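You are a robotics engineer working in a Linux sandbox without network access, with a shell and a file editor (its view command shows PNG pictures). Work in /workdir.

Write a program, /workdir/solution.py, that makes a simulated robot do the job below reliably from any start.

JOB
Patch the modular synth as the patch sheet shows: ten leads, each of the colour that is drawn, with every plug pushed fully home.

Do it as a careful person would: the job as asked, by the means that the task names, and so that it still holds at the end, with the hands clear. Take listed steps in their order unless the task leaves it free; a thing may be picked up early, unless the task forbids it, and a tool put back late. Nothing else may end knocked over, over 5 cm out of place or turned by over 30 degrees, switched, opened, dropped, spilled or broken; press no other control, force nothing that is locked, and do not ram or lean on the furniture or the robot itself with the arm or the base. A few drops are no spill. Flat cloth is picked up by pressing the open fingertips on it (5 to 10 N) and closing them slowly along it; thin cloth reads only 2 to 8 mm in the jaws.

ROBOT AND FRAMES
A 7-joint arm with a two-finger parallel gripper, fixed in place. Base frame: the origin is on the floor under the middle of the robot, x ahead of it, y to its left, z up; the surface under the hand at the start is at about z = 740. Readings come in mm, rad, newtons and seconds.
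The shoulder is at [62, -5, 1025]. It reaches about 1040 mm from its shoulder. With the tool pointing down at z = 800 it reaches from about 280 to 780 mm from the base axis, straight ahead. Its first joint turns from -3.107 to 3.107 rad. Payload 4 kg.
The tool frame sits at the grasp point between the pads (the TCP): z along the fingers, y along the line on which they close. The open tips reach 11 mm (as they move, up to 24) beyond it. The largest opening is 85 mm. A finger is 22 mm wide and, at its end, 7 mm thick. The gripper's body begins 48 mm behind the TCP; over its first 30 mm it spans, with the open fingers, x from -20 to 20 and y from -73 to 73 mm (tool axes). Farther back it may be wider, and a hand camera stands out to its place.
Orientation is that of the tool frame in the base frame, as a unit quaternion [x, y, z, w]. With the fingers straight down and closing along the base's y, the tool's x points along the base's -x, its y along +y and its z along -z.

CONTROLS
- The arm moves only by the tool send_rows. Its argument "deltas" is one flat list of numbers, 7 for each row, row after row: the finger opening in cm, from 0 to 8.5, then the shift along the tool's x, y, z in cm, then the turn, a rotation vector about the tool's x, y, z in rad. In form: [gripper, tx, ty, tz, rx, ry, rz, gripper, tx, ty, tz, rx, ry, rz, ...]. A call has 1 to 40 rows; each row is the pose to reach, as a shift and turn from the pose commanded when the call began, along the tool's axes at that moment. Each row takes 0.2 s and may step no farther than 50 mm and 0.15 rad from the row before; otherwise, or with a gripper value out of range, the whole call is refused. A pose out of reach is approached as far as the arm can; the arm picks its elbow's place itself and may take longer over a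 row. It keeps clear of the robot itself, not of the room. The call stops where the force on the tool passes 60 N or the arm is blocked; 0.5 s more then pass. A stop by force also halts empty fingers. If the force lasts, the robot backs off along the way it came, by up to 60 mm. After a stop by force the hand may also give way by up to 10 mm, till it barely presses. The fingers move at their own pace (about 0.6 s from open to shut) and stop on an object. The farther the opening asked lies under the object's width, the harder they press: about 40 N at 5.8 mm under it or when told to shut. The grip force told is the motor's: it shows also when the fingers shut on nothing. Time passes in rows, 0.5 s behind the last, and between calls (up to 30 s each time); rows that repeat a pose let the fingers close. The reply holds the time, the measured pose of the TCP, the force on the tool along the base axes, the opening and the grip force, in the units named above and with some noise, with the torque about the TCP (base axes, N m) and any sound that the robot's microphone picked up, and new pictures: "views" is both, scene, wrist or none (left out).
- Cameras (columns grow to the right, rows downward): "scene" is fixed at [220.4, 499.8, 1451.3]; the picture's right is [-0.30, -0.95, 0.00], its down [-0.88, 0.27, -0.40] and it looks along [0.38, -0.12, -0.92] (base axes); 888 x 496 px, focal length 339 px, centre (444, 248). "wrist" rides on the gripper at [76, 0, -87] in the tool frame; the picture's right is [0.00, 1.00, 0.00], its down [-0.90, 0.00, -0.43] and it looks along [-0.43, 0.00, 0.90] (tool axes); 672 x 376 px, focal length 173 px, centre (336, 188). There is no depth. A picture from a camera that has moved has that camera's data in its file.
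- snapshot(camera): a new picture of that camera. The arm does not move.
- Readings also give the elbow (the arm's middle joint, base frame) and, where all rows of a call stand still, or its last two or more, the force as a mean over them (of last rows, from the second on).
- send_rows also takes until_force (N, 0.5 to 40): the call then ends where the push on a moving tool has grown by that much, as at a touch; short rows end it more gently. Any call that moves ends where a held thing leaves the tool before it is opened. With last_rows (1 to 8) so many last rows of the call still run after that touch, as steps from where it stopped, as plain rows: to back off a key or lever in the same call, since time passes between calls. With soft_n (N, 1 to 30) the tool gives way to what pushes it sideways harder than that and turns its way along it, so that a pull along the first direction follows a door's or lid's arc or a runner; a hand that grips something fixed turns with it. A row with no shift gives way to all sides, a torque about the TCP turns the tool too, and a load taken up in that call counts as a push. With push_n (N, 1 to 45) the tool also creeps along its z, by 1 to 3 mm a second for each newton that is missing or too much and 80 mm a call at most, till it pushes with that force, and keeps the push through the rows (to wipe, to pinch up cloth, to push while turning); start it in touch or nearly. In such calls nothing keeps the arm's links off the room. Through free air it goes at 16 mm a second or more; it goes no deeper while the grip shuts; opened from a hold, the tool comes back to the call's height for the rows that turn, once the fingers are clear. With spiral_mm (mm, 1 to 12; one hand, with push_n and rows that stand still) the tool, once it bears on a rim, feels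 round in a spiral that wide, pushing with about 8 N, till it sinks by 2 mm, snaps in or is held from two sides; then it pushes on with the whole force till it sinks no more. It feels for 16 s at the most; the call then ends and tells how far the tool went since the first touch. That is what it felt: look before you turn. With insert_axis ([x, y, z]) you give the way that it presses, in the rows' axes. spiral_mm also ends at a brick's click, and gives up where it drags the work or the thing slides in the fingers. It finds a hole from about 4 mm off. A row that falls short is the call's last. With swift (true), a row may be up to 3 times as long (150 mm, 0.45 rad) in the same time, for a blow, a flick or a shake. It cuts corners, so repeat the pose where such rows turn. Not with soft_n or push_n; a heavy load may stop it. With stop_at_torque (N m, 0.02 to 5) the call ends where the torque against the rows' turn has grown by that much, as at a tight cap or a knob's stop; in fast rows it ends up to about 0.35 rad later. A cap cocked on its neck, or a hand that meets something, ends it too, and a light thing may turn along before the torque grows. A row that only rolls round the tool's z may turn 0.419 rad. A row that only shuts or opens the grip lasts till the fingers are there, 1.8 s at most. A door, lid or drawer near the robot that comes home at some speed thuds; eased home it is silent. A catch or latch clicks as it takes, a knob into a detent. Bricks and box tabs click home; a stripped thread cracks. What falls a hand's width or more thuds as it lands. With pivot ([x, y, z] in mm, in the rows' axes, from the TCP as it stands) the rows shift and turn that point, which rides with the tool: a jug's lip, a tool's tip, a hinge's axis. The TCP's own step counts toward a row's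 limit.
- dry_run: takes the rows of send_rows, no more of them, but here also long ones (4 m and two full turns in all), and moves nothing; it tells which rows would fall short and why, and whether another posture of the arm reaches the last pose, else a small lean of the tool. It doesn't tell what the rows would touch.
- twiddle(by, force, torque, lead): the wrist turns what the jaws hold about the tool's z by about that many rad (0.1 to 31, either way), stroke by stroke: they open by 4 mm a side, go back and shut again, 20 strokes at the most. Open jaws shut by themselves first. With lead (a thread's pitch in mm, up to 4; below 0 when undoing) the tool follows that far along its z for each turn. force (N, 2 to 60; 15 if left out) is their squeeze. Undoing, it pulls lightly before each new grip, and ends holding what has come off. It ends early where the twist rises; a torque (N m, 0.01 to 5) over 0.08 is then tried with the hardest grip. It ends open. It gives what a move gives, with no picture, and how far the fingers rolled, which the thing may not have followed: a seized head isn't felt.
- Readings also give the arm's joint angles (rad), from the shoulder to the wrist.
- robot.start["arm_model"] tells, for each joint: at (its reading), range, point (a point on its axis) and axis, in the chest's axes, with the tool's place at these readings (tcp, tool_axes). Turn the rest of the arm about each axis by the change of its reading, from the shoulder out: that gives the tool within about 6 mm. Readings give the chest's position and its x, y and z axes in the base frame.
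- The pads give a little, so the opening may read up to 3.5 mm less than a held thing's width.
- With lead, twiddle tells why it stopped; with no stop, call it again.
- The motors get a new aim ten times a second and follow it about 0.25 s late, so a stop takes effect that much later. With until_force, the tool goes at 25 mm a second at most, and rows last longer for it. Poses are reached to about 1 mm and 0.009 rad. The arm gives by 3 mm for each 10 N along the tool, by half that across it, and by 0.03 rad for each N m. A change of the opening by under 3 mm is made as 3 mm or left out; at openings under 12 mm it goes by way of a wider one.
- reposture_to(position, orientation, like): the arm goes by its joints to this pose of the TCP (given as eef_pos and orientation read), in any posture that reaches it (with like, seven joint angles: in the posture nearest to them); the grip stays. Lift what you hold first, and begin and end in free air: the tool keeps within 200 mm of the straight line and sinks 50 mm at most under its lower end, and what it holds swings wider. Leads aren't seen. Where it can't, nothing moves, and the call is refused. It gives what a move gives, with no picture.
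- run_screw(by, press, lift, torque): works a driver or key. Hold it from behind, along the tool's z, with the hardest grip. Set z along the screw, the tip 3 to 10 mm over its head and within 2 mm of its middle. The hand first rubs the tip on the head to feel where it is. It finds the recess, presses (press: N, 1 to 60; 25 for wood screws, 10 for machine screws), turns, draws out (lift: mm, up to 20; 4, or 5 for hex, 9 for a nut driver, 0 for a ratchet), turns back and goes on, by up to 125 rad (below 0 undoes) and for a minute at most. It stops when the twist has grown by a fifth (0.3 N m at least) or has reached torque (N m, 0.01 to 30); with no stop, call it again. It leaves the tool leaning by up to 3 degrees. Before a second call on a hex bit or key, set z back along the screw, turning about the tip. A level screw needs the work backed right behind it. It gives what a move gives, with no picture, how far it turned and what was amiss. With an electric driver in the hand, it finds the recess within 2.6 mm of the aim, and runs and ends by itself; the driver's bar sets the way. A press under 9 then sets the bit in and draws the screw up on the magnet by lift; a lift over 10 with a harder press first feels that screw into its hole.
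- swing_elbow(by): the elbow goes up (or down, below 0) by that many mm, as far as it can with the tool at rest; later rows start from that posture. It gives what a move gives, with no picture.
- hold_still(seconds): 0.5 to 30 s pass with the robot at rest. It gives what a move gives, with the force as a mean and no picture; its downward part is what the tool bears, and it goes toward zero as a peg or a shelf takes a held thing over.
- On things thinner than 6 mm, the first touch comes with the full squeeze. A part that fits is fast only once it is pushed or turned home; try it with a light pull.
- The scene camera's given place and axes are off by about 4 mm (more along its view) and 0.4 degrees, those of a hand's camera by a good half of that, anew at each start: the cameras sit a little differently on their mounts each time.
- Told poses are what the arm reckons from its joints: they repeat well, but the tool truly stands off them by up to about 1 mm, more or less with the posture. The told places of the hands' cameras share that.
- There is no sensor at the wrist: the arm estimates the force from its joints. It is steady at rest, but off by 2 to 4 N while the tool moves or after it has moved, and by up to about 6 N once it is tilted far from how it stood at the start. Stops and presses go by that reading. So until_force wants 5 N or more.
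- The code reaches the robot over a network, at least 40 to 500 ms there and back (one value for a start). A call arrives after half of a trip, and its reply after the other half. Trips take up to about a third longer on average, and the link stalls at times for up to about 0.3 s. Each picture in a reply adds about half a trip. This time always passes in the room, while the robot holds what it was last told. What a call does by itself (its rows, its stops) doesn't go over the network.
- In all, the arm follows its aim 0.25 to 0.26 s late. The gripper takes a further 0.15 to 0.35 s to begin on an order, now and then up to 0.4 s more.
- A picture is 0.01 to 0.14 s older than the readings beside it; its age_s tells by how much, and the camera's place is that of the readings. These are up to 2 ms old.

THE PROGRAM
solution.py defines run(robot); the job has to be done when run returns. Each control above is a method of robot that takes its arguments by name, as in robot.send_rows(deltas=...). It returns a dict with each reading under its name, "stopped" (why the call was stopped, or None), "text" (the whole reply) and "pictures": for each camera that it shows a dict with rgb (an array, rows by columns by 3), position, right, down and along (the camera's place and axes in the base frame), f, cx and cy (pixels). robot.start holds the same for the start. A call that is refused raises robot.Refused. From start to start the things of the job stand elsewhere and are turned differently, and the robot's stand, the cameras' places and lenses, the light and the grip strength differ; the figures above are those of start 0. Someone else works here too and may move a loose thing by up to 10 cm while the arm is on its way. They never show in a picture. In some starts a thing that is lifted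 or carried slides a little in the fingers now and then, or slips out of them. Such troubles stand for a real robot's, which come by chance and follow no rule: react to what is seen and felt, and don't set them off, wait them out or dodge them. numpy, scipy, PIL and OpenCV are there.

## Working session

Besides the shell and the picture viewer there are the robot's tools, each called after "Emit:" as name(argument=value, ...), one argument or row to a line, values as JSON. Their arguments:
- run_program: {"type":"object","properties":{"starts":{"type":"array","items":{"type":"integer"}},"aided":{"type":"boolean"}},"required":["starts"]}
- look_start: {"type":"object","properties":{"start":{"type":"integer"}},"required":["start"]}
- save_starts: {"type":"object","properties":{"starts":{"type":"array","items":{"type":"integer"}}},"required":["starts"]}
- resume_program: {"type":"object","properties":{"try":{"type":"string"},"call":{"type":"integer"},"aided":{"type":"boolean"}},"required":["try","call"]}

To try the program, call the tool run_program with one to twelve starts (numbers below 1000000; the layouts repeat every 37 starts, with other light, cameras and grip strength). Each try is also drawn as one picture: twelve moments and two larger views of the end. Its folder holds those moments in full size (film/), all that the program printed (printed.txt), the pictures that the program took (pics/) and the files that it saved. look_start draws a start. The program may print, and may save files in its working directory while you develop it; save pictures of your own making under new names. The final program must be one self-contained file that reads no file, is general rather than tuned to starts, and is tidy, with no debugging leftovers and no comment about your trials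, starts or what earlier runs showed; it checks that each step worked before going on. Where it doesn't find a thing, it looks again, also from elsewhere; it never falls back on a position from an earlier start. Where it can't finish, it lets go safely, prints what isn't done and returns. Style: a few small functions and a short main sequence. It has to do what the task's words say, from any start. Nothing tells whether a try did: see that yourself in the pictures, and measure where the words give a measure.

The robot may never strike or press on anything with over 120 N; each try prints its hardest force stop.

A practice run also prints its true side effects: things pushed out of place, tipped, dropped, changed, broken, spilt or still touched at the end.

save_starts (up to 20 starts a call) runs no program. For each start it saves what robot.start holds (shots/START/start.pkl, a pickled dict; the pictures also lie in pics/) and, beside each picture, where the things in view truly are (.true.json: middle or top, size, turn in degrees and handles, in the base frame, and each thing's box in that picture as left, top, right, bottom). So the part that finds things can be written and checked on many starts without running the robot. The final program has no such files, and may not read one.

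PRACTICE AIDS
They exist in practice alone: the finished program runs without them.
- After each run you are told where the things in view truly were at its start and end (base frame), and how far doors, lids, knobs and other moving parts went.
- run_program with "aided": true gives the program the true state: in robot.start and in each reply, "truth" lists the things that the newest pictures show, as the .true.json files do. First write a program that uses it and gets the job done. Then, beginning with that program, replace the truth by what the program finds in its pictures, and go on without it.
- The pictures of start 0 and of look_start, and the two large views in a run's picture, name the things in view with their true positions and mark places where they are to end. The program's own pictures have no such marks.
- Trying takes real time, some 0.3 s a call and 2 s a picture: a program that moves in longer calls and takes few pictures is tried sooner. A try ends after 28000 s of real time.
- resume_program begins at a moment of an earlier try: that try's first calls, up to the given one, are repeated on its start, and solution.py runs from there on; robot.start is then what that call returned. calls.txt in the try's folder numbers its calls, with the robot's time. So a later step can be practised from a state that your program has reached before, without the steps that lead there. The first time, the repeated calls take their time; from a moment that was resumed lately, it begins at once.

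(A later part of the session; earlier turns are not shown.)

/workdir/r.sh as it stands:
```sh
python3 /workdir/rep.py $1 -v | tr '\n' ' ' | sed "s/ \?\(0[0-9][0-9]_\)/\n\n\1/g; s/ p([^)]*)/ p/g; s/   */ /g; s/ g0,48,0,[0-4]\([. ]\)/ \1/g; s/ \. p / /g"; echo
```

```bash
cd /workdir && cp -r src src_v5 && ls && sh r.sh 021 | head -200
```

```text
S.pkl
base.py
build.py
coarse.pkl
cordlib.py
dev_head.py
e1.py
e10.py
e2.py
e3.py
e4.py
e5.py
e6.py
e7.py
e8.py
e9.py
exp.py
fit0.py
fn.sh
ik.pkl
lib.py
m_e1.py
m_survey.py
m_x1.py
m_x2.py
mon.txt
mont.py
o1.txt
o2.txt
pics
pics.py
r.sh
rep.py
rp.py
runs
sheets.pkl
shots
show.py
solution.py
src
src_v1
src_v2
src_v3
src_v4
src_v5
st.pkl
start0
sub.py
t1.py
t10.py
t11.py
t12.py
t13.py
t14.py
t15.py
t16.py
t17.py
t18.py
t19.py
t2.py
t20.py
t21.py
t22.py
t23.py
t24.py
t25.py
t26.py
t27.py
t28.py
t29.py
t3.py
t30.py
t31.py
t32.py
t33.py
t34.py
t35.py
t36.py
t37.py
t38.py
t39.py
t4.py
t40.py
t41.py
t42.py
t43.py
t44.py
t45.py
t46.py
t47.py
t48.py
t49.py
t5.py
t50.py
t51.py
t52.py
t53.py
t54.py
t55.py
t6.py
t7.py
t8.py
t9.py
v
x1.pkl
x2.pkl


021_start10 2942s 4350r 34:gP5 g170,24,0,15 71:rP4 g0,0,0,4 104:gP3 g0,-24,0,5 135:yP2 g0,12,0,1 167:bP1 g0,12,0,0 199:yL2 g0,0,0,0 RG 228:yL2 g0,42,0,0. p p 271:yU0 309:wL3 g0,-12,0,0 RG 338:wL3 378:wU1 415:bL4 g0,-24,0,7 RG 446:bL4 g-10,48,0,5. p 483:bU2 g0,48,0,9. p 521:bL5 g0,12,0,0 RG 552:bL5 592:yL6 g10,48,0,0. p 627:yU3 g0,48,0,6. p 665:wL7 g0,0,0,0 RG 698:wL7 740:wU5 778:rL8 g0,42,0,7. p 817:rU4 854:gL9 g0,48,0,11. p 891:gU6 929:bU9 g-180,-0,8,1 RG 961:bU9 g0,36,20,0S. p 999:rL10 1038:rU8 1077:gL11 g-0,48,0,0. p 1114:gU7 g10,36,15,1S !1130:the fingers closed to 0.0 mm, not on o! 1146:gU7 g0,36,23,0S RG 1180:gU7 g0,36,13,1S RG 1211:gU7 g0,36,12,0S RG 1244:gU7 g0,36,26,0S RG 1274:gU7 g0,36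,1,1. p DONE

021_start11 2646s 3720r 37:gP5 g0,12,0,2 70:rP4 g-170,24,0,0 102:gP3 g0,0,0,25 133:yP2 g0,12,0,0 163:bP1 g0,12,0,0 195:yL2 g0,0,0,0 RG 225:yL2 p 271:yU0 p 315:wL3 g0,0,0,0 RG 345:wL3 p 389:wU1 428:bL4 g10,42,0,5. p p 472:bU2 p 515:bL5 g10,36,0,3. p p 554:yL6 g10,42,0,0. p 590:yU3 g0,48,0,9. p p 633:wL7 g-180,23,0,0 RG 664:wL7 701:wU5 g0,48,1,0. p 740:rL8 g-10,48,0,11. p p 787:rU4 p 831:gL9 g10,36,0,2. p p 872:gU6 p 916:bU9 g10,42,2,1. p p 955:rL10 g0,12,0,0 RG 984:rL10 g-10,12,0,3 RG 1015:rL10 g0,48,0,12.. p 1053:rU8 g0,36,8,0.. p 1095:gL11 g10,36,0,1. p 1131:gU7 DONE

021_start13 2898s 4100r 33:gP5 g-180,12,0,0 68:rP4 g-170,23,0,0 99:gP3 g0,-24,0,2 130:yP2 g0,0,0,2 161:bP1 g0,0,0,3 193:yL2 g-10,36,0,0. p 227:yU0 g0,48,2,0. p 265:wL3 g0,0,0,0 RG 295:wL3 335:wU1 373:bL4 g0,-12,0,0 RG 403:bL4 440:bU2 g0,48,1,0. p 477:bL5 g10,48,0,0. p 516:yL6 g10,48,0,0. p 556:yU3 596:wL7 g-180,12,0,0 RG 628:wL7 667:wU5 g20,12,16,0 RG 698:wU5 g10,48,0,4. p 736:rL8 g0,-24,0,6 RG 766:rL8 805:rU4 842:gL9 g10,48,0,10. p 883:gU6 922:bU9 g0,36,3,2. p 960:rL10 g0,36,0,3. p p 1003:rU8 g0,42,14,0S RG 1036:rU8 g0,42,14,1S RG 1067:rU8 1105:gL11 g0,48,0,5. p 1143:gU7 g0,36,9,0. p DONE

021_start14 3037s 4552r 37:gP5 g0,0,0,19 70:rP4 g-180,29,0,2 100:gP3 g0,-12,0,3 132:yP2 g0,0,0,0 162:bP1 g0,0,0,5 195:yL2 g0,0,0,0 RG 225:yL2 261:yU0 g0,48,1,0. p 298:wL3 g180,12,0,0 RG 330:wL3 g-10,48,0,5.. p p 374:wU1 .... p p 425:bL4 g0,-12,0,7 RG 454:bL4 g-0,48,0,1. p 493:bU2 ... p 537:bL5 g0,12,0,0 RG 567:bL5 606:yL6 g10,36,0,2. p 641:yU3 .... p 684:wL7 g-180,15,0,1 RG 717:wL7 ...... p p 772:wU5 ... p p 820:rL8 g0,12,0,0 RG 853:rL8 892:rU4 931:gL9 g0,0,1,9 RG 961:gL9 996:gU6 g0,36,6,0. p 1035:bU9 g0,36,20,0S.... p 1082:rL10 g-10,48,0,8. p p 1124:rU8 g0,12,5,0 !1137:the hand was held up on its way! 1150:rU8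 g-10,48,36,9 !1165:the fingers closed to 0.0 mm, not on o! 1178:rU8 g-10,42,22,6 !1193:the fingers closed to 0.0 mm, not on o! 1206:rU8 g-0,24,1,0 RG 1239:rU8 g-10,48,1,2. p 1276:gL11 g0,12,0,0 RG 1306:gL11 g0,42,0,0. p 1346:gU7 g0,36,10,1S. p DONE

021_start15 2794s 4203r 36:gP5 g-180,11,0,0 72:rP4 g-10,0,0,8 103:gP3 g0,-24,0,0 134:yP2 g-10,12,0,16 164:bP1 g0,12,0,0 194:yL2 g0,0,0,0 RG 225:yL2 265:yU0 g0,48,18,0S !279:the fingers closed to 0.0 mm, not on o! 294:yU0 g10,48,8,12 RG !313:the hand was held up on its way! <318:WRIGGLE> 332:yU0 g0,36,24,0S........ !368:the plug slipped or is held up! 383:yU0 g0,48,1,0. p 422:wL3 g0,-12,0,0 RG 452:wL3 490:wU1 527:bL4 g0,0,0,7 RG 558:bL4 595:bU2 632:bL5 g10,48,0,0. p p 683:yL6 723:yU3 g0,36,4,0. p 761:wL7 g-180,-0,0,0 RG 791:wL7 ... p 836:wU5 g0,48,0,8............................... !915:the pin did not find the jack! 939:wU5 g-10,48,0,0.. p 977:rL8 g0,-24,0,2 RG 1007:rL8 g0,48,0,5. p 1041:rU4 1078:gL9 .... p 1122:gU6 g0,36,4,2. p 1159:bU9 g10,36,3,0. p 1196:rL10 g-10,48,0,1. p 1235:rU8 1273:gL11 g-180,12,0,0 RG 1308:gL11 g0,42,0,2. p 1345:gU7 ...... p DONE

021_start16 2665s 3920r 37:gP5 g170,23,0,9 74:rP4 g-180,12,0,3 105:gP3 g160,23,0,12 141:yP2 g0,12,0,1 169:bP1 g-180,10,0,1 206:yL2 g0,0,0,2 RG 235:yL2 271:yU0 g0,48,17,0S !286:the fingers closed to 0.0 mm, not on o! 301:yU0 g0,36,10,0 !318:the fingers closed to 0.0 mm, not on o! 332:yU0 g0,36,10,0 !347:the fingers closed to 0.0 mm, not on o! 361:yU0 g0,36,9,0. p 400:wL3 g0,0,0,0 RG 431:wL3 470:wU1 504:bL4 g0,0,0,6 RG 534:bL4 g10,48,0,0. p 578:bU2 g0,42,0,0. p 619:bL5 655:yL6 689:yU3 727:wL7 g-180,11,0,0 RG 759:wL7 798:wU5 838:rL8 g10,36,0,10. p 874:rU4 g0,48,1,1. p 912:gL9 950:gU6 990:bU9 g180,5,0,0 RG 1023:bU9 1061:rL10 g-0,36,0,1. p 1099:rU8 g-20,48,25,0S.. p 1140:gL11 g-10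,42,0,1. p 1174:gU7 g0,36,17,0S RG 1208:gU7 g0,36,28,0S RG 1240:gU7 g0,36,4,0. p DONE

021_start17 2717s 4105r 36:gP5 g170,22,0,13 72:rP4 g-180,13,0,3 101:gP3 g0,0,0,13 132:yP2 g0,12,0,1 162:bP1 g-180,11,0,3 199:yL2 g0,0,0,0 RG 228:yL2 269:yU0 306:wL3 g0,-12,0,0 RG 337:wL3 373:wU1 g0,48,1,0. p 411:bL4 g0,-24,0,1 RG 441:bL4 g-0,48,0,0. p 483:bU2 521:bL5 g10,48,0,1. p 557:yL6 g10,48,0,0. p 595:yU3 635:wL7 g-180,10,0,0 RG 665:wL7 g0,42,0,0. p 704:wU5 743:rL8 g0,0,0,0 RG 772:rL8 812:rU4 g0,42,0,1... p p 858:gL9 g0,48,0,6. p 893:gU6 931:bU9 g20,36,0,2. p 970:rL10 1008:rU8 g0,36,9,0. p 1045:gL11 1084:gU7 g0,36,15,0S !1100:the fingers closed to 0.0 mm, not on o! 1116:gU7 g0,36,14,0S !1130:the fingers closed to 0.0 mm, not on o! 1145:gU7 g0,36,13,0S RG 1179:gU7 g0,36,7,0 RG 1213:gU7 g0,36,19,0S. p DONE

021_start18 2429s 3611r 36:gP5 g0,-12,0,4 69:rP4 g-10,12,0,1 104:gP3 g0,0,0,18 135:yP2 g0,0,0,0 165:bP1 g0,-12,0,1 197:yL2 g0,0,0,0 RG 230:yL2 g20,48,0,3. p 264:yU0 302:wL3 g-0,-12,0,0 RG 332:wL3 g-0,48,0,0. p 367:wU1 g-10,48,0,0. p 405:bL4 g0,-12,0,1 RG 435:bL4 471:bU2 510:bL5 546:yL6 584:yU3 622:wL7 g-180,10,0,0 RG 655:wL7 691:wU5 g-10,42,0,0. p 727:rL8 g0,0,0,0 RG 756:rL8 g10,48,0,5. p 793:rU4 832:gL9 g0,24,0,14 RG 859:gL9 900:gU6 g0,36,6,0 RG 933:gU6 972:bU9 g0,36,3,2. p 1010:rL10 g0,48,0,7. p p 1052:rU8 g0,36,11,0S...... p 1101:gL11 g10,48,0,1. p 1138:gU7 DONE

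021_start19 2842s 4415r 37:gP5 g170,23,0,13 75:rP4 g0,12,0,0 109:gP3 g0,-24,0,2 140:yP2 g0,0,0,0 172:bP1 g0,12,0,6 204:yL2 g0,0,0,0 RG 235:yL2 271:yU0 g30,48,0,0 RG 310:yU0 g0,36,0,8... p p 356:wL3 g0,0,0,0 RG 387:wL3 g10,48,0,0. p 425:wU1 460:bL4 g0,0,0,2 RG 489:bL4 530:bU2 570:bL5 604:yL6 638:yU3 680:wL7 g-180,12,0,0 RG 712:wL7 g0,42,3,0. p 749:wU5 g0,36,5,1. p 784:rL8 g0,-12,0,2 RG 814:rL8 g-0,48,0,2. p 855:rU4 895:gL9 g-0,48,0,3. p 932:gU6 971:bU9 g-10,36,16,0. p 1010:rL10 g-10,48,0,1. p 1049:rU8 g-10,48,0,0. p 1084:gL11 1119:gU7 g0,36,22,0S............................. p !1205:the plug did not snap in! 1219:gU7 g0,48,72,7 RG 1251:gU7 g0,42,0,0. p DONE

021_start20 2771s 4385r 34:gP5 g-180,11,0,0 71:rP4 g-180,12,0,0 102:gP3 g0,-12,0,14 133:yP2 g0,-12,0,8 163:bP1 g0,12,0,1 195:yL2 g-10,36,0,1. p 232:yU0 g0,48,1,0. p 269:wL3 g0,0,0,0 RG 298:wL3 338:wU1 p 381:bL4 g0,-12,0,8 RG 410:bL4 g10,48,0,1. p 450:bU2 g0,48,1,0. p p 495:bL5 g0,12,0,1 RG 524:bL5 563:yL6 g0,12,0,0 RG 594:yL6 g10,48,0,5. p 639:yU3 g0,42,0,0. p 675:wL7 g0,-24,0,0 RG 706:wL7 745:wU5 g10,36,2,0.. p 785:rL8 821:rU4 .. p 863:gL9 g10,48,0,6. p 899:gU6 939:bU9 g10,36,21,0S. p 975:rL10 g0,42,0,4. p 1012:rU8 g0,36,10,0. p 1049:gL11 g-10,48,0,1. p 1084:gU7 g10,36,12,0S !1104:the fingers closed to 0.0 mm, not on o! 1119:gU7 g0,36,17,0S RG 1149:gU7 g0,36,32,0S !1161:something is under the fingers! 1175:gU7 g0,36,14,0S !1189:something is under the fingers! 1203:gU7 g0,36,39,0S............................... !1284:the pin did not find the jack! 1306:gU7 g0,48,0,12. p p p DONE

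021_start5 4001s 5391r 36:gP5 g-180,11,0,5 72:rP4 g180,26,0,5 103:gP3 g0,0,0,15 134:yP2 g0,12,0,19 !145:something is under the fingers! 158:bP2 g-180,11,0,4 197:yP1 g0,12,0,17 227:yL2 g0,-12,0,0 RG 256:yL2 295:yU0 332:wL3 g0,-12,0,0 RG 361:wL3 398:wU1 436:bL4 g0,-24,0,1 RG 468:bL4 505:bU2 g0,48,1,0. p 542:bL5 579:yL6 g40,36,4,4 RG 612:yL6 g-180,-12,4,0 RG 641:yL6 g0,48,1,0. p 678:yU3 g0,36,63,0S !697:the fingers closed to 0.0 mm, not on o! 712:yU3 g0,0,0,0 RG 745:yU3 g0,36,0,0............ p p 811:wL7 g-170,12,0,0 RG 838:wL7 879:wU5 g160,26,1,1 RG 910:wU5 g0,36,0,12 RG 943:wU5 g0,36,1,0. p 977:rL8 g0,-12,0,3 RG 1008:rL8 1047:rU4 g-10,48,0,1. p 1083:gL9 1118:gU6 1156:bU9 g10,36,42,1S <1177:thud> !1177:the hand was held up on its way! 1190:bU9 g-180,42,0,0 RG 1224:bU9 g30,36,18,6S !1232:the hand was held up on its way! 1248:bU9 g0,12,1,0 RG 1278:bU9 g0,-12,1,1 RG 1309:bU9 g10,36,26,0S. p 1345:rL10 1385:rU8 g0,36,8,0. p 1422:gL11 1467:gU7 g0,36,16,0................. p !1523:the plug did not snap in! 1537:gU7 g20,48,55,20 !1549:the hand was held up on its way! 1563:gU7 !1570:no way to take the lead! 1584:gU7 g-180,2,39,11 !1598:something is under the fingers! 1613:gU7 !1620:the cord is not where it was! 1633:gU7 !1643:the cord is not where it was! 1657:gU7 !1667:the cord is not where it was! 1681:gU7 !1689:the cord is not where it was! 1703:gU7 g-180,-9,27,1 !1718:the hand was held up on its way! 1733:gU7 !1741:the plug is not where it was! 1755:gU7 g-140,25,36,7 !1768:the fingers closed to 0.0 mm, not on o! 1782:gU7 g20,-12,45,7 !1798:the fingers closed to 0.0 mm, not on o! !1814:final too many tries at one jack!

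021_start9 2443s 3666r 37:gP5 g0,12,0,3 70:rP4 g-180,42,0,1 103:gP3 g0,-24,0,9 134:yP2 g-10,-24,0,9 164:bP1 g0,12,0,1 194:yL2 g0,0,0,0 RG 224:yL2 266:yU0 g0,48,2,0. p 303:wL3 g0,12,0,0 RG 337:wL3 378:wU1 ............. p 438:bL4 g0,-12,0,6 RG 468:bL4 510:bU2 548:bL5 584:yL6 g0,12,0,1 RG 614:yL6 654:yU3 g0,48,3,0. p 692:wL7 g-180,24,0,0 RG 723:wL7 g0,12,0,0 RG 754:wL7 g-10,36,0,0. p 791:wU5 g0,48,0,6. p p 835:rL8 g0,12,0,6 RG 865:rL8 g0,42,0,6. p 903:rU4 .. p 946:gL9 g0,42,0,1. p 986:gU6 g0,36,9,1. p 1024:bU9 g30,36,3,5... p p 1074:rL10 g-10,48,0,0. p 1112:rU8 1149:gL11 g0,36,0,0. p 1185:gU7 g0,48,1,1. p p DONE 
```

```bash
cd /workdir && cat build.py && cat src/10_head.py src/20_geo.py src/30_arm.py src/40_synth.py
```

```text
import os,sys,glob,re
def source(dev=True,main=None):
    fs=sorted(glob.glob('/workdir/src/*.py'))
    s=''.join(open(f).read() for f in fs)
    if not dev:
        return ''.join(l for l in s.splitlines(True) if '#DEV' not in l)
    s+='\n'+(open(main).read() if main else '')
    return s
if __name__=='__main__':
    if sys.argv[1]=='final': s=source(False)
    else: s=f'_RESUME={os.environ.get("RESUME")!r}\n'+open('dev_head.py').read()+source(True,sys.argv[2] if len(sys.argv)>2 else None)+'\n_run=run\ndef run(robot):\n    import traceback\n    try: _run(Rec(robot))\n    except Exception: log(traceback.format_exc()); print("CRASH")\n'
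    compile(s,'s','exec'); open('solution.py','w').write(s)
"""Patch the modular synth: ten leads, each plug found by eye, picked up and pushed home.

Lengths are in mm and angles in rad. The work frame has its origin on the table under the middle
of the lower jack row, x towards the back, y to the left and z up. A hand pose is
(x, y, z, yaw, roll, tilt): at yaw 0 the hand camera is on the far side, and tilt swings the
fingertips towards the camera's side.
"""
import contextlib
import itertools

import cv2
import numpy as np
from scipy.optimize import least_squares
from scipy.spatial import KDTree
from scipy.spatial.transform import Rotation

deg = np.radians
UP = np.array([0.0, 0.0, 1.0])

# The synth: its panel slopes by 45 degrees and has two rows of twelve jacks.
TABLE_Z, JACK_Z, JACK_PITCH, ROW_PITCH = 740.0, 51.5, 30.0, 42.0
ACROSS = np.array([0.0, -1.0, 0.0])
SLOPE = np.array([1.0, 0.0, 1.0]) / np.sqrt(2)
NORMAL = np.array([-1.0, 0.0, 1.0]) / np.sqrt(2)
LOWER, UPPER = 0, 1
JACKS = [(row, column) for row in (LOWER, UPPER) for column in range(12)]
MODULE_TINTS = [(190, 194, 197), (226, 202, 135), (160, 195, 195), (226, 180, 150), (185, 205, 145), (200, 180, 200)]

# The patch sheet leans behind the synth. Its drawing has a row of knobs and, so far below, the two rows of jacks.
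SHEET_KNOBS, SHEET_SLOPE, DRAWN_PITCH, DRAWN_ROWS, PAPER_ROW = (255, 0, 289), np.array([0.5, 0.0, 0.866]), 32.8, (84, 38), 113
INKS = {"red": (190, 68, 65), "yellow": (205, 175, 50), "green": (62, 150, 85), "blue": (60, 98, 188), "white": (205, 205, 205)}
LEADS, PAPER, BARE_JACK = 10, (200, 200, 200), (62, 62, 62)

# A plug, measured from the middle of its body: the pin's tip, the body's front and its profile.
TIP, HALF_BODY, PLUG_RADIUS = 26.5, 12.5, 5.5
LEAD_LENGTH = 306
PROFILE = [(10, 5.5), (5, 5.5), (0, 5.5), (-5, 5.5), (-10, 5.5), (-16, 3.8), (-20, 3.0), (-23, 2.2)]
LEAD_TINTS = {"red": (1.3, 0.58, 0.55), "yellow": (1.35, 1.12, 0.3), "green": (0.5, 1.05, 0.6), "blue": (0.46, 0.68, 1.27), "white": (1.4, 1.4, 1.4)}

# The hand as balls (x, y, z, radius) in the tool frame, its fingertips' corners, and its openings for a plug.
HAND_BALLS = np.array([(x, side * y, z, r) for side in (-1, 1) for x, y, z, r in [
    (-11, 14, 24, -2), (11, 14, 24, -2), (0, 6, 8, 11), (0, 9, -10, 13), (0, 26, -36, 20), (0, 42, -62, 27), (45, 22, -153, 30)]]
    + [(83, 0, -101, 21), (-42, 0, -94, 24)] + [(0, 0, -z, 42 + z / 30) for z in range(100, 311, 42)], float)
FINGERTIPS = list(itertools.product((-11, 11), (0,), (24,)))
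NARROW, OPEN, WIDE = 16.0, 22.0, 28.0
UPPER_ARM, FOREARM, WRIST = 421.0, 314.5, 310.0

# How far the hand leans back over a plug's cord as it takes it, in degrees; the least that clears the panel.
SLANTS, LEAST_SLANT = (48, 42, 36, 24, 12, 0, -12, -24), 34

# Places (x, y) from which the table is surveyed, a height that clears all cords, and lanes (y) for waiting leads.
LOOKOUTS, HIGH = [(-90, 250), (-190, 120), (-120, 0), (-190, -120), (-110, -260), (-70, -420)], 215
WRIGGLES = [(0, -15), (-30, 10), (30, 10), (0, 35), (0, 0)]
URGES = (5, 12, 24, 4, 24, 40, 4, 24, 40, 8, 24, 40)
PANEL_LOOKOUTS = [(-80, -60, 160, 80, 5), (-40, -120, 160, 40, 30), (-10, 0, 150, 0, 30), (-90, 0, 170, 0, 10), (-40, 120, 160, -40, 30), (-80, 60, 160, -80, 5)]
SHEET_LOOKOUTS = [[(98, 70, 305), (98, 0, 305), (98, -70, 305)], [(80, 40, 290), (80, -40, 290), (110, 0, 320)]]
LANES = (-560, -515, -470, -425, -380)

# ---------------------------------------------------------------- geometry

def unit(v):
    return v / np.linalg.norm(v, axis=-1, keepdims=True)


def wrap(angle):
    return (angle + np.pi) % (2 * np.pi) - np.pi


def rigid(rotation, shift):
    T = np.zeros((*np.shape(shift)[:-1], 4, 4))
    T[..., :3, :3], T[..., :3, 3], T[..., 3, 3] = rotation, shift, 1
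    return T


def upright(x, y, z, yaw):
    return rigid(Rotation.from_euler("z", yaw).as_matrix(), (x, y, z))


def apply(T, points):
    return np.asarray(points, float) @ T[:3, :3].T + T[:3, 3]


def matrix(pose):
    return rigid(Rotation.from_euler("ZXY", pose[..., 3:] * (1, 1, -1)).as_matrix() * [1, -1, -1], pose[..., :3])


def carried(poses, points):
    """Where points of the tool frame are at each of the poses."""
    frames = matrix(np.atleast_2d(poses))
    return frames[:, None, :3, 3] + np.asarray(points, float) @ frames[:, :3, :3].transpose(0, 2, 1)


def pose_deg(x, y, z, yaw=0, tilt=0):
    return np.array([x, y, z, deg(yaw), 0, deg(tilt)])


def pose_of(T, yaw_near=0.0):
    yaw, roll, tilt = Rotation.from_matrix(T[:3, :3] * [1, -1, -1]).as_euler("ZXY")
    return np.r_[T[:3, 3], yaw_near + wrap(yaw - yaw_near), roll, -tilt]


def shifted(pose, by):
    return np.r_[pose[:3] + by, pose[3:]]


def between(poses, step=40.0, turn=0.13):
    """The poses on straight lines through the given ones, without the first."""
    out = []
    for a, b in zip(poses, poses[1:]):
        n = int(np.ceil(max(np.linalg.norm((b - a)[:3]) / step, np.abs(b - a)[3:].sum() / turn / 1.1, 1e-9)))
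        out.extend(np.linspace(a, b, n + 1)[1:])
    return out


def obstacles(points):
    return KDTree(np.vstack([np.reshape(points, (-1, 3)), 1e4 * UP]))


def on_panel(across, up, out=0.0):
    across, up, out = (np.asarray(v, float)[..., None] for v in (across, up, out))
    return JACK_Z * UP + across * ACROSS + up * SLOPE + out * NORMAL


def jack_at(jack, out=0.0):
    return on_panel((jack[1] - 5.5) * JACK_PITCH, jack[0] * ROW_PITCH, out)


def synth_gap(points):
    """How far points are from the synth's case, roughly; negative inside."""
    x, y, z = np.moveaxis(points, -1, 0)
    return np.max([(points - JACK_Z * UP) @ NORMAL, np.abs(y) - 192, -21 - x, x - 115, z - 127], 0)


# ---------------------------------------------------------------- pictures

class View:
    """A picture with its camera's place: told (base frame) and place (work frame, corrected)."""

    def __init__(self, picture):
        self.rgb = np.asarray(picture["rgb"])
        self.f, self.centre = picture["f"], np.array([picture["cx"], picture["cy"]]) - 0.5
        axes = np.column_stack([picture["right"], picture["down"], picture["along"]])
        self.told = self.place = rigid(axes, picture["position"])
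        self.grey, self.paints = np.full(3, 120.0), {}

    def settle(self, work, mount):
        self.place = np.linalg.inv(work) @ self.told @ mount
        return self

    def pixels(self, points):
        seen = (points - self.place[:3, 3]) @ self.place[:3, :3]
        return seen[..., :2] / np.maximum(seen[..., 2:], 1e-3) * self.f + self.centre

    def past_fingers(self, pixels, room=0.0):
        u, v = np.moveaxis(pixels - self.centre, -1, 0)
        u, v = (np.abs(u) - room) / self.f, (v + room) / self.f
        return (v < 0.13) | (u > 0.25 + 1.6 * np.maximum(v - 0.25, 0))

    def shows(self, point, margin=20.0):
        """Whether the hand camera sees all around this point, past the fingers and the synth."""
        eye = self.place[:3, 3]
        if (point - eye) @ self.place[:3, 2] < 40 or synth_gap(np.linspace(eye, point, 30)[:-3]).min() < 0:
            return False
        pixel, room = self.pixels(point), margin * self.f / np.linalg.norm(point - eye)
        return np.all((pixel > room) & (pixel < 2 * self.centre - room)) and self.past_fingers(pixel, room)

    def sample(self, image, points):
        """The image's values where these points are seen; zero outside the picture."""
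        flat = np.clip(self.pixels(points), -9, 9999).reshape(-1, 2).astype(np.float32)
        padded = np.pad(flat, ((0, -len(flat) % 512), (0, 0))).reshape(-1, 512, 2)
        values = cv2.remap(image, padded, None, cv2.INTER_LINEAR).reshape(-1, *image.shape[2:])
        return values[:len(flat)].reshape(*points.shape[:-1], *image.shape[2:])

# ---------------------------------------------------------------- the arm

class Trouble(Exception):
    """A step that did not work out; the caller may try it in another way."""


class Joints:
    """The arm's kinematics, to foresee the postures that straight moves lead to."""

    def __init__(self, start):
        model, chest = start["arm_model"], np.array(start["chest position"])
        self.at, self.limits = np.array(model["at"]), np.array(model["range"]).T
        self.points, self.axes = np.array(model["point"]) + chest, np.array(model["axis"])
        self.tool = rigid(np.array(model["tool_axes"]).T, model["tcp"] + chest)
        self.cross = np.cross(np.eye(3), self.axes[:, None])

    def forward(self, q):
        """For many postures at once: the tool's frame, and the joints' places and axes."""
        d = (q - self.at).T[..., None, None]
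        R, t, points, axes = np.tile(np.eye(3), (len(q), 1, 1)), 0, [], []
        for angle, cross, point, axis in zip(d, self.cross, self.points, self.axes):
            points.append(R @ point + t)
            axes.append(R @ axis)
            R = R @ (np.eye(3) + np.sin(angle) * cross + (1 - np.cos(angle)) * (cross @ cross))
            t = points[-1] - R @ point
        return rigid(R, t) @ self.tool, np.stack(points, 1), np.stack(axes, 1)

    def towards(self, q, goals):
        """The postures after the least joint motion towards the goals, their joints' places and their misses."""
        for _ in range(3):
            T, points, axes = self.forward(q)
            error = np.hstack([(goals - T)[:, :3, 3] / 1000, 0.15 * np.cross(T[:, :3, :3], goals[:, :3, :3], axis=1).sum(2)])
            J = np.dstack([np.cross(axes, T[:, None, :3, 3] - points) / 1000, 0.3 * axes])
            q = np.clip(q + (J @ np.linalg.solve(J.transpose(0, 2, 1) @ J + 3e-4 * np.eye(6), error[..., None]))[..., 0], *self.limits)
        return q, points, 1000 * np.linalg.norm(error, axis=1)


def elbow_aside(shoulder, elbow, wrist):
    """How far the elbow is out of the upright plane through shoulder and wrist."""
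    return np.abs((unit(np.cross(wrist - shoulder, UP)) * (elbow - shoulder)).sum(-1))


class Arm:
    """Moves the hand through poses of the work frame, takes pictures and knows what is in its way."""

    def __init__(self, robot):
        self.robot, self.joints = robot, Joints(robot.start)
        self.work, self.mount, self.opening, self.grey = np.eye(4), np.eye(4), 85.0, None
        self.plugs = self.cords = obstacles([])
        self.sheet = np.array([*SHEET_KNOBS[:2], 0.0])
        self.sounds, self.shunned, self.held, self.wary, self.yaw = [], [], None, False, 0.0
        self.read(robot.start)
        self.aim = self.told

    def read(self, reply):
        self.reply, self.q = reply, np.array(reply["joint angles"])
        self.told = rigid(Rotation.from_quat(reply["orientation"]).as_matrix(), reply["eef_pos"])
        self.width = reply["grip_width"]
        self.sounds.append(str(reply.get("heard")))
        if reply.get("heard"): log("HEARD", reply["heard"])  #DEV

    def heard(self, word):
        return sum(sound.count(word) for sound in self.sounds)

    @property
    def hand(self):
        return np.linalg.inv(self.work) @ self.told

    @property
    def shoulder(self):
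        return apply(np.linalg.inv(self.work), self.joints.points[1])

    @property
    def lean(self):
        return elbow_aside(self.joints.points[1], np.array(self.reply["elbow"]), apply(self.told, (0, 0, -WRIST)))

    def bearing(self, place):
        return np.arctan2(*(place[:3] - self.shoulder)[1::-1])

    @property
    def pose(self):
        return pose_of(np.linalg.inv(self.work) @ self.aim, self.yaw)

    @property
    def force(self):
        return self.work[:3, :3].T @ self.reply.get("mean force", self.reply["ft_force"])

    def deltas(self, poses):
        rows, turn = [], np.zeros(3)
        for pose in poses:
            step = np.linalg.inv(self.aim) @ self.work @ matrix(pose)
            short = Rotation.from_matrix(step[:3, :3]).as_rotvec()
            turn = short - 2 * np.pi * unit(short) if short @ turn < -4 else short
            rows += [self.opening / 10, *step[:3, 3] / 10, *turn]
        return [float(value) for value in rows]

    def reaches(self, poses):
        """Whether the arm can follow straight moves through the poses."""
        path = between([self.pose, *poses], 60.0, 0.25) or [self.pose]
        reply = self.robot.dry_run(deltas=self.deltas(path[::-1][::len(path) // 40 + 1][::-1]))
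        if "would fall short" in reply: log("dry", reply["would fall short"].split("(", 1)[-1][:70], len(path), self.q)  #DEV
        return "would fall short" not in reply

    def rows(self, poses, look=False, **options):
        """One call through these poses. True if nothing stopped it."""
        self.read(self.robot.send_rows(deltas=self.deltas(poses), views="wrist" if look else "none", **options))
        short = self.reply["stopped"] or "out of reach" in self.reply["text"]
        self.aim, self.yaw = self.told if short else self.work @ matrix(poses[-1]), poses[-1][3]
        return not self.reply["stopped"]

    def recentre(self, allowed):
        """In free air, takes the hand's pose for the commanded one if they differ by more than so many mm."""
        if np.linalg.norm(apply(self.told - self.aim, np.outer((-1, 1), (50, 50, 0))), axis=1).max() > allowed:
            if allowed > 2: log("recentre", (self.told - self.aim)[:3, 3])  #DEV
            self.aim = self.told

    def paced(self, poses, step):
        """Rows through the poses that turn no joint fast, since that would swing the elbow out."""
        rows, q = [self.pose], self.q[None]
        for pose in between([self.pose, *poses], step) or [self.pose]:
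            before, q = q, self.joints.towards(q, self.work @ matrix(pose[None]))[0]
            rows.extend(np.linspace(rows[-1], pose, int(np.abs(q - before).max() / 0.18) + 2)[1:])
        return rows[1:]

    def cord_gaps(self, poses):
        """How far each ball of the hand is from the cords in the air, at each of the poses."""
        return self.cords.query(carried(poses, HAND_BALLS[:, :3]), distance_upper_bound=80)[0] - HAND_BALLS[:, 3]

    def go(self, *poses, opening=None, step=40.0, look=False):
        """Moves through the poses; with look, comes to rest and returns the hand camera's view.

        Where a cord could tug at the synth, the hand goes slowly and gives up at a light pull.
        """
        self.opening = opening or self.opening
        path = self.paced(poses, step)
        while path:
            self.raise_elbow(110)
            rows, path = path[:12], path[12:]
            shoot = look and not path
            guard = poses and (self.wary or self.held and self.cords.n > 1 or self.cord_gaps(rows).min() < 15)
            free = self.rows(rows + rows[-1:] * 2 * shoot, shoot, **({"until_force": 9} if guard else {}))
            if not free or np.linalg.norm(self.hand[:3, 3] - rows[-1][:3]) > 30:
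                log("short", str(self.reply["stopped"])[:50], self.pose, rows[-1], self.force)  #DEV
                self.wary = True
                raise Trouble("the hand was held up on its way")
            self.recentre(3.5)
        return self.view() if look else None

    def grip(self, opening):
        self.opening = opening
        self.rows([self.pose] * (1 if opening else 2))

    def view(self):
        view = View(self.reply["pictures"]["wrist"]).settle(self.work, self.mount)
        view.grey = self.grey
        return view

    def raise_elbow(self, allowed):
        if self.lean > allowed:
            log("swing", round(self.lean), self.q)  #DEV
            self.read(self.robot.swing_elbow(by=300))
            self.aim = self.told

    def unwind(self):
        """Sets the elbow up and the wrist the usual way round, where the hand stands in line with the forearm."""
        x, y, _ = self.reply["eef_pos"]
        try:
            self.read(self.robot.reposture_to(position=self.reply["eef_pos"], orientation=self.reply["orientation"],
                                              like=[float(np.arctan2(y, x)), 0.1, 0, 2.1, 0, 0.25, 0]))
        except self.robot.Refused:
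            log("unwind refused")  #DEV
            return
        self.aim = self.told

# ---------------------------------------------------------------- finding the synth

def tones(rgb):
    """Brightness and two colour differences, as logarithms."""
    r, g, b = np.moveaxis(np.log(np.asarray(rgb, np.float32) + 12), -1, 0)
    return np.stack([0.12 * (r + g + b), r - g, b - g], -1)


def panel_pattern():
    """Points on the synth's front and the tones that they show, without their mean."""
    spots = [(60 * m - 150 + a, up, MODULE_TINTS[m]) for m in range(6) for a in (-20, 0, 20) for up in (-12, 24, 50)]
    spots += [(a, up, (45, 48, 42)) for a in range(-150, 151, 30) for up in (-30, 113)]
    spots += [(a, up, (115, 75, 45)) for a in (-186, 186) for up in (0, 40, 80)]
    across, up, colours = zip(*spots)
    pattern = tones(colours) - tones(colours).mean(0)
    return on_panel(across, up), pattern / np.linalg.norm(pattern)


def spot_synth(views):
    """The work frame, to a few mm, at which the panel's pattern best fits the views, or None."""
    points, pattern = panel_pattern()
    images = [cv2.GaussianBlur(tones(view.settle(np.eye(4), np.eye(4)).rgb), (0, 0), 1.2) for view in views]

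    def best_at(places, yaw):
        spread, score = apply(upright(0, 0, TABLE_Z, yaw), points) + np.pad(places, ((0, 0), (0, 1)))[:, None], 0
        for view, image in zip(views, images):
            seen = view.sample(image, spread)
            seen -= seen.mean(1, keepdims=True)
            score = score + np.maximum((seen * pattern).sum((1, 2)) / (np.linalg.norm(seen, axis=(1, 2)) + 0.2), 0) ** 2
        return score.max(), *places[score.argmax()], yaw

    grid = np.mgrid[-200:900:16, -800:900:16].reshape(2, -1).T
    grid = grid[np.hypot(*grid.T) < 900]
    rough = sorted(best_at(grid[grid @ [np.cos(yaw), np.sin(yaw)] > 350], yaw) for yaw in deg(np.arange(-90, 91, 5)))
    near = np.mgrid[-14:15:2, -14:15:2].reshape(2, -1).T
    score, x, y, yaw = max(best_at(near + (x, y), yaw + turn) for _, x, y, yaw in rough[-4:] for turn in deg(np.arange(-4, 5)))
    return upright(x, y, TABLE_Z, yaw) if score > 0.4 else None


def align_jacks(views, jacks):
    """The small shift and turn of the work frame that lays the jack rows on dark spots."""
    shifts = np.mgrid[-28:28.1:1.5, -16:16.1:1.5, 0:1].reshape(3, -1).T
    greys = [np.log(view.rgb.astype(np.float32).mean(2) + 12) for view in views]
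    spots = [np.clip(cv2.GaussianBlur(grey, (0, 0), 5) - cv2.GaussianBlur(grey, (0, 0), 1.5), 0, 0.5) for grey in greys]
    tried = []
    for yaw in deg(np.arange(-5, 5.1, 0.5)):
        points = apply(upright(0, 0, 0, yaw), [jack_at(jack) for jack in jacks]) + shifts[:, None]
        score = sum(np.sqrt(view.sample(image, points)).sum(1) for view, image in zip(views, spots))
        tried.append((score.max(), *shifts[score.argmax()], yaw))
    return upright(*max(tried)[1:])


def jack_marks(view, jacks, reach):
    """(jack, pixel) for the empty jacks that the view shows within reach of where they should be."""
    grid = np.arange(-reach - 7, reach + 7.01, 0.25)
    across, up = np.meshgrid(grid, grid)
    radius = np.hypot(*np.mgrid[-6:6.01:0.25, -6:6.01:0.25])
    hole, rim = ((radius < 2.2) / np.sum(radius < 2.2), (radius > 5) * (radius < 6) / np.sum((radius > 5) * (radius < 6)))
    grey, marks = view.rgb.astype(np.float32).mean(2), []
    for jack in jacks:
        patch = view.sample(grey, jack_at(jack) + across[..., None] * ACROSS + up[..., None] * SLOPE)
        contrast = cv2.filter2D(patch, -1, rim - hole) * (np.hypot(across, up) <= reach)
        i, j = np.unravel_index(contrast.argmax(), patch.shape)
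        spot = patch[i - 24:i + 25, j - 24:j + 25]
        if contrast[i, j] <= 0 or spot.shape != radius.shape:
            continue
        around, darkest = spot[rim > 0], spot[hole > 0].min()
        if around.min() < 0.78 * around.mean() or darkest > 0.8 * around.mean() or around.mean() < 0.6 * np.percentile(grey, 90):
            continue
        weight = np.maximum(darkest + 0.4 * (around.mean() - darkest) - spot, 0) * (radius < 4)
        a, b = ((weight * g[i - 24:i + 25, j - 24:j + 25]).sum() / weight.sum() for g in (across, up))
        marks.append((jack, view.pixels(jack_at(jack) + a * ACROSS + b * SLOPE)))
    return marks


def fit_synth(views, jacks, start, mount, slack):
    """The work frame and the hand camera's mount that fit the empty jacks seen, or None."""
    def frames(x):
        return start @ upright(*x[:4]), mount @ rigid(Rotation.from_rotvec(x[7:]).as_matrix(), x[4:7])

    def misses(x):
        off = [view.settle(*frames(x)).pixels(points) - pixels for view, points, pixels in seen]
        return np.r_[np.concatenate(off).ravel(), np.r_[x[2] / 0.7, x[4:7] / 2, x[7:] / 0.004] / slack]

    x = np.zeros(10)
    for reach in (6.0, 3.0, 1.5):
        found = [(view, jack_marks(view.settle(*frames(x)), jacks, reach)) for view in views]
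        seen = [(view, np.array([jack_at(j) for j, _ in marks]), np.array([p for _, p in marks])) for view, marks in found if marks]
        if sum(len(points) for _, points, _ in seen) < 6:
            return None
        fit = least_squares(misses, x, loss="soft_l1", f_scale=0.3)
        x = fit.x
    log("fit", x.round(3)[:4 if slack < 1 else 10] * ([1, 1, 1, 165] if slack < 1 else 1), len(fit.fun) // 2 - 3, np.median(np.abs(fit.fun[:-7])).round(2))  #DEV
    return frames(x) if np.median(np.abs(fit.fun[:-7])) < 0.5 else None
```

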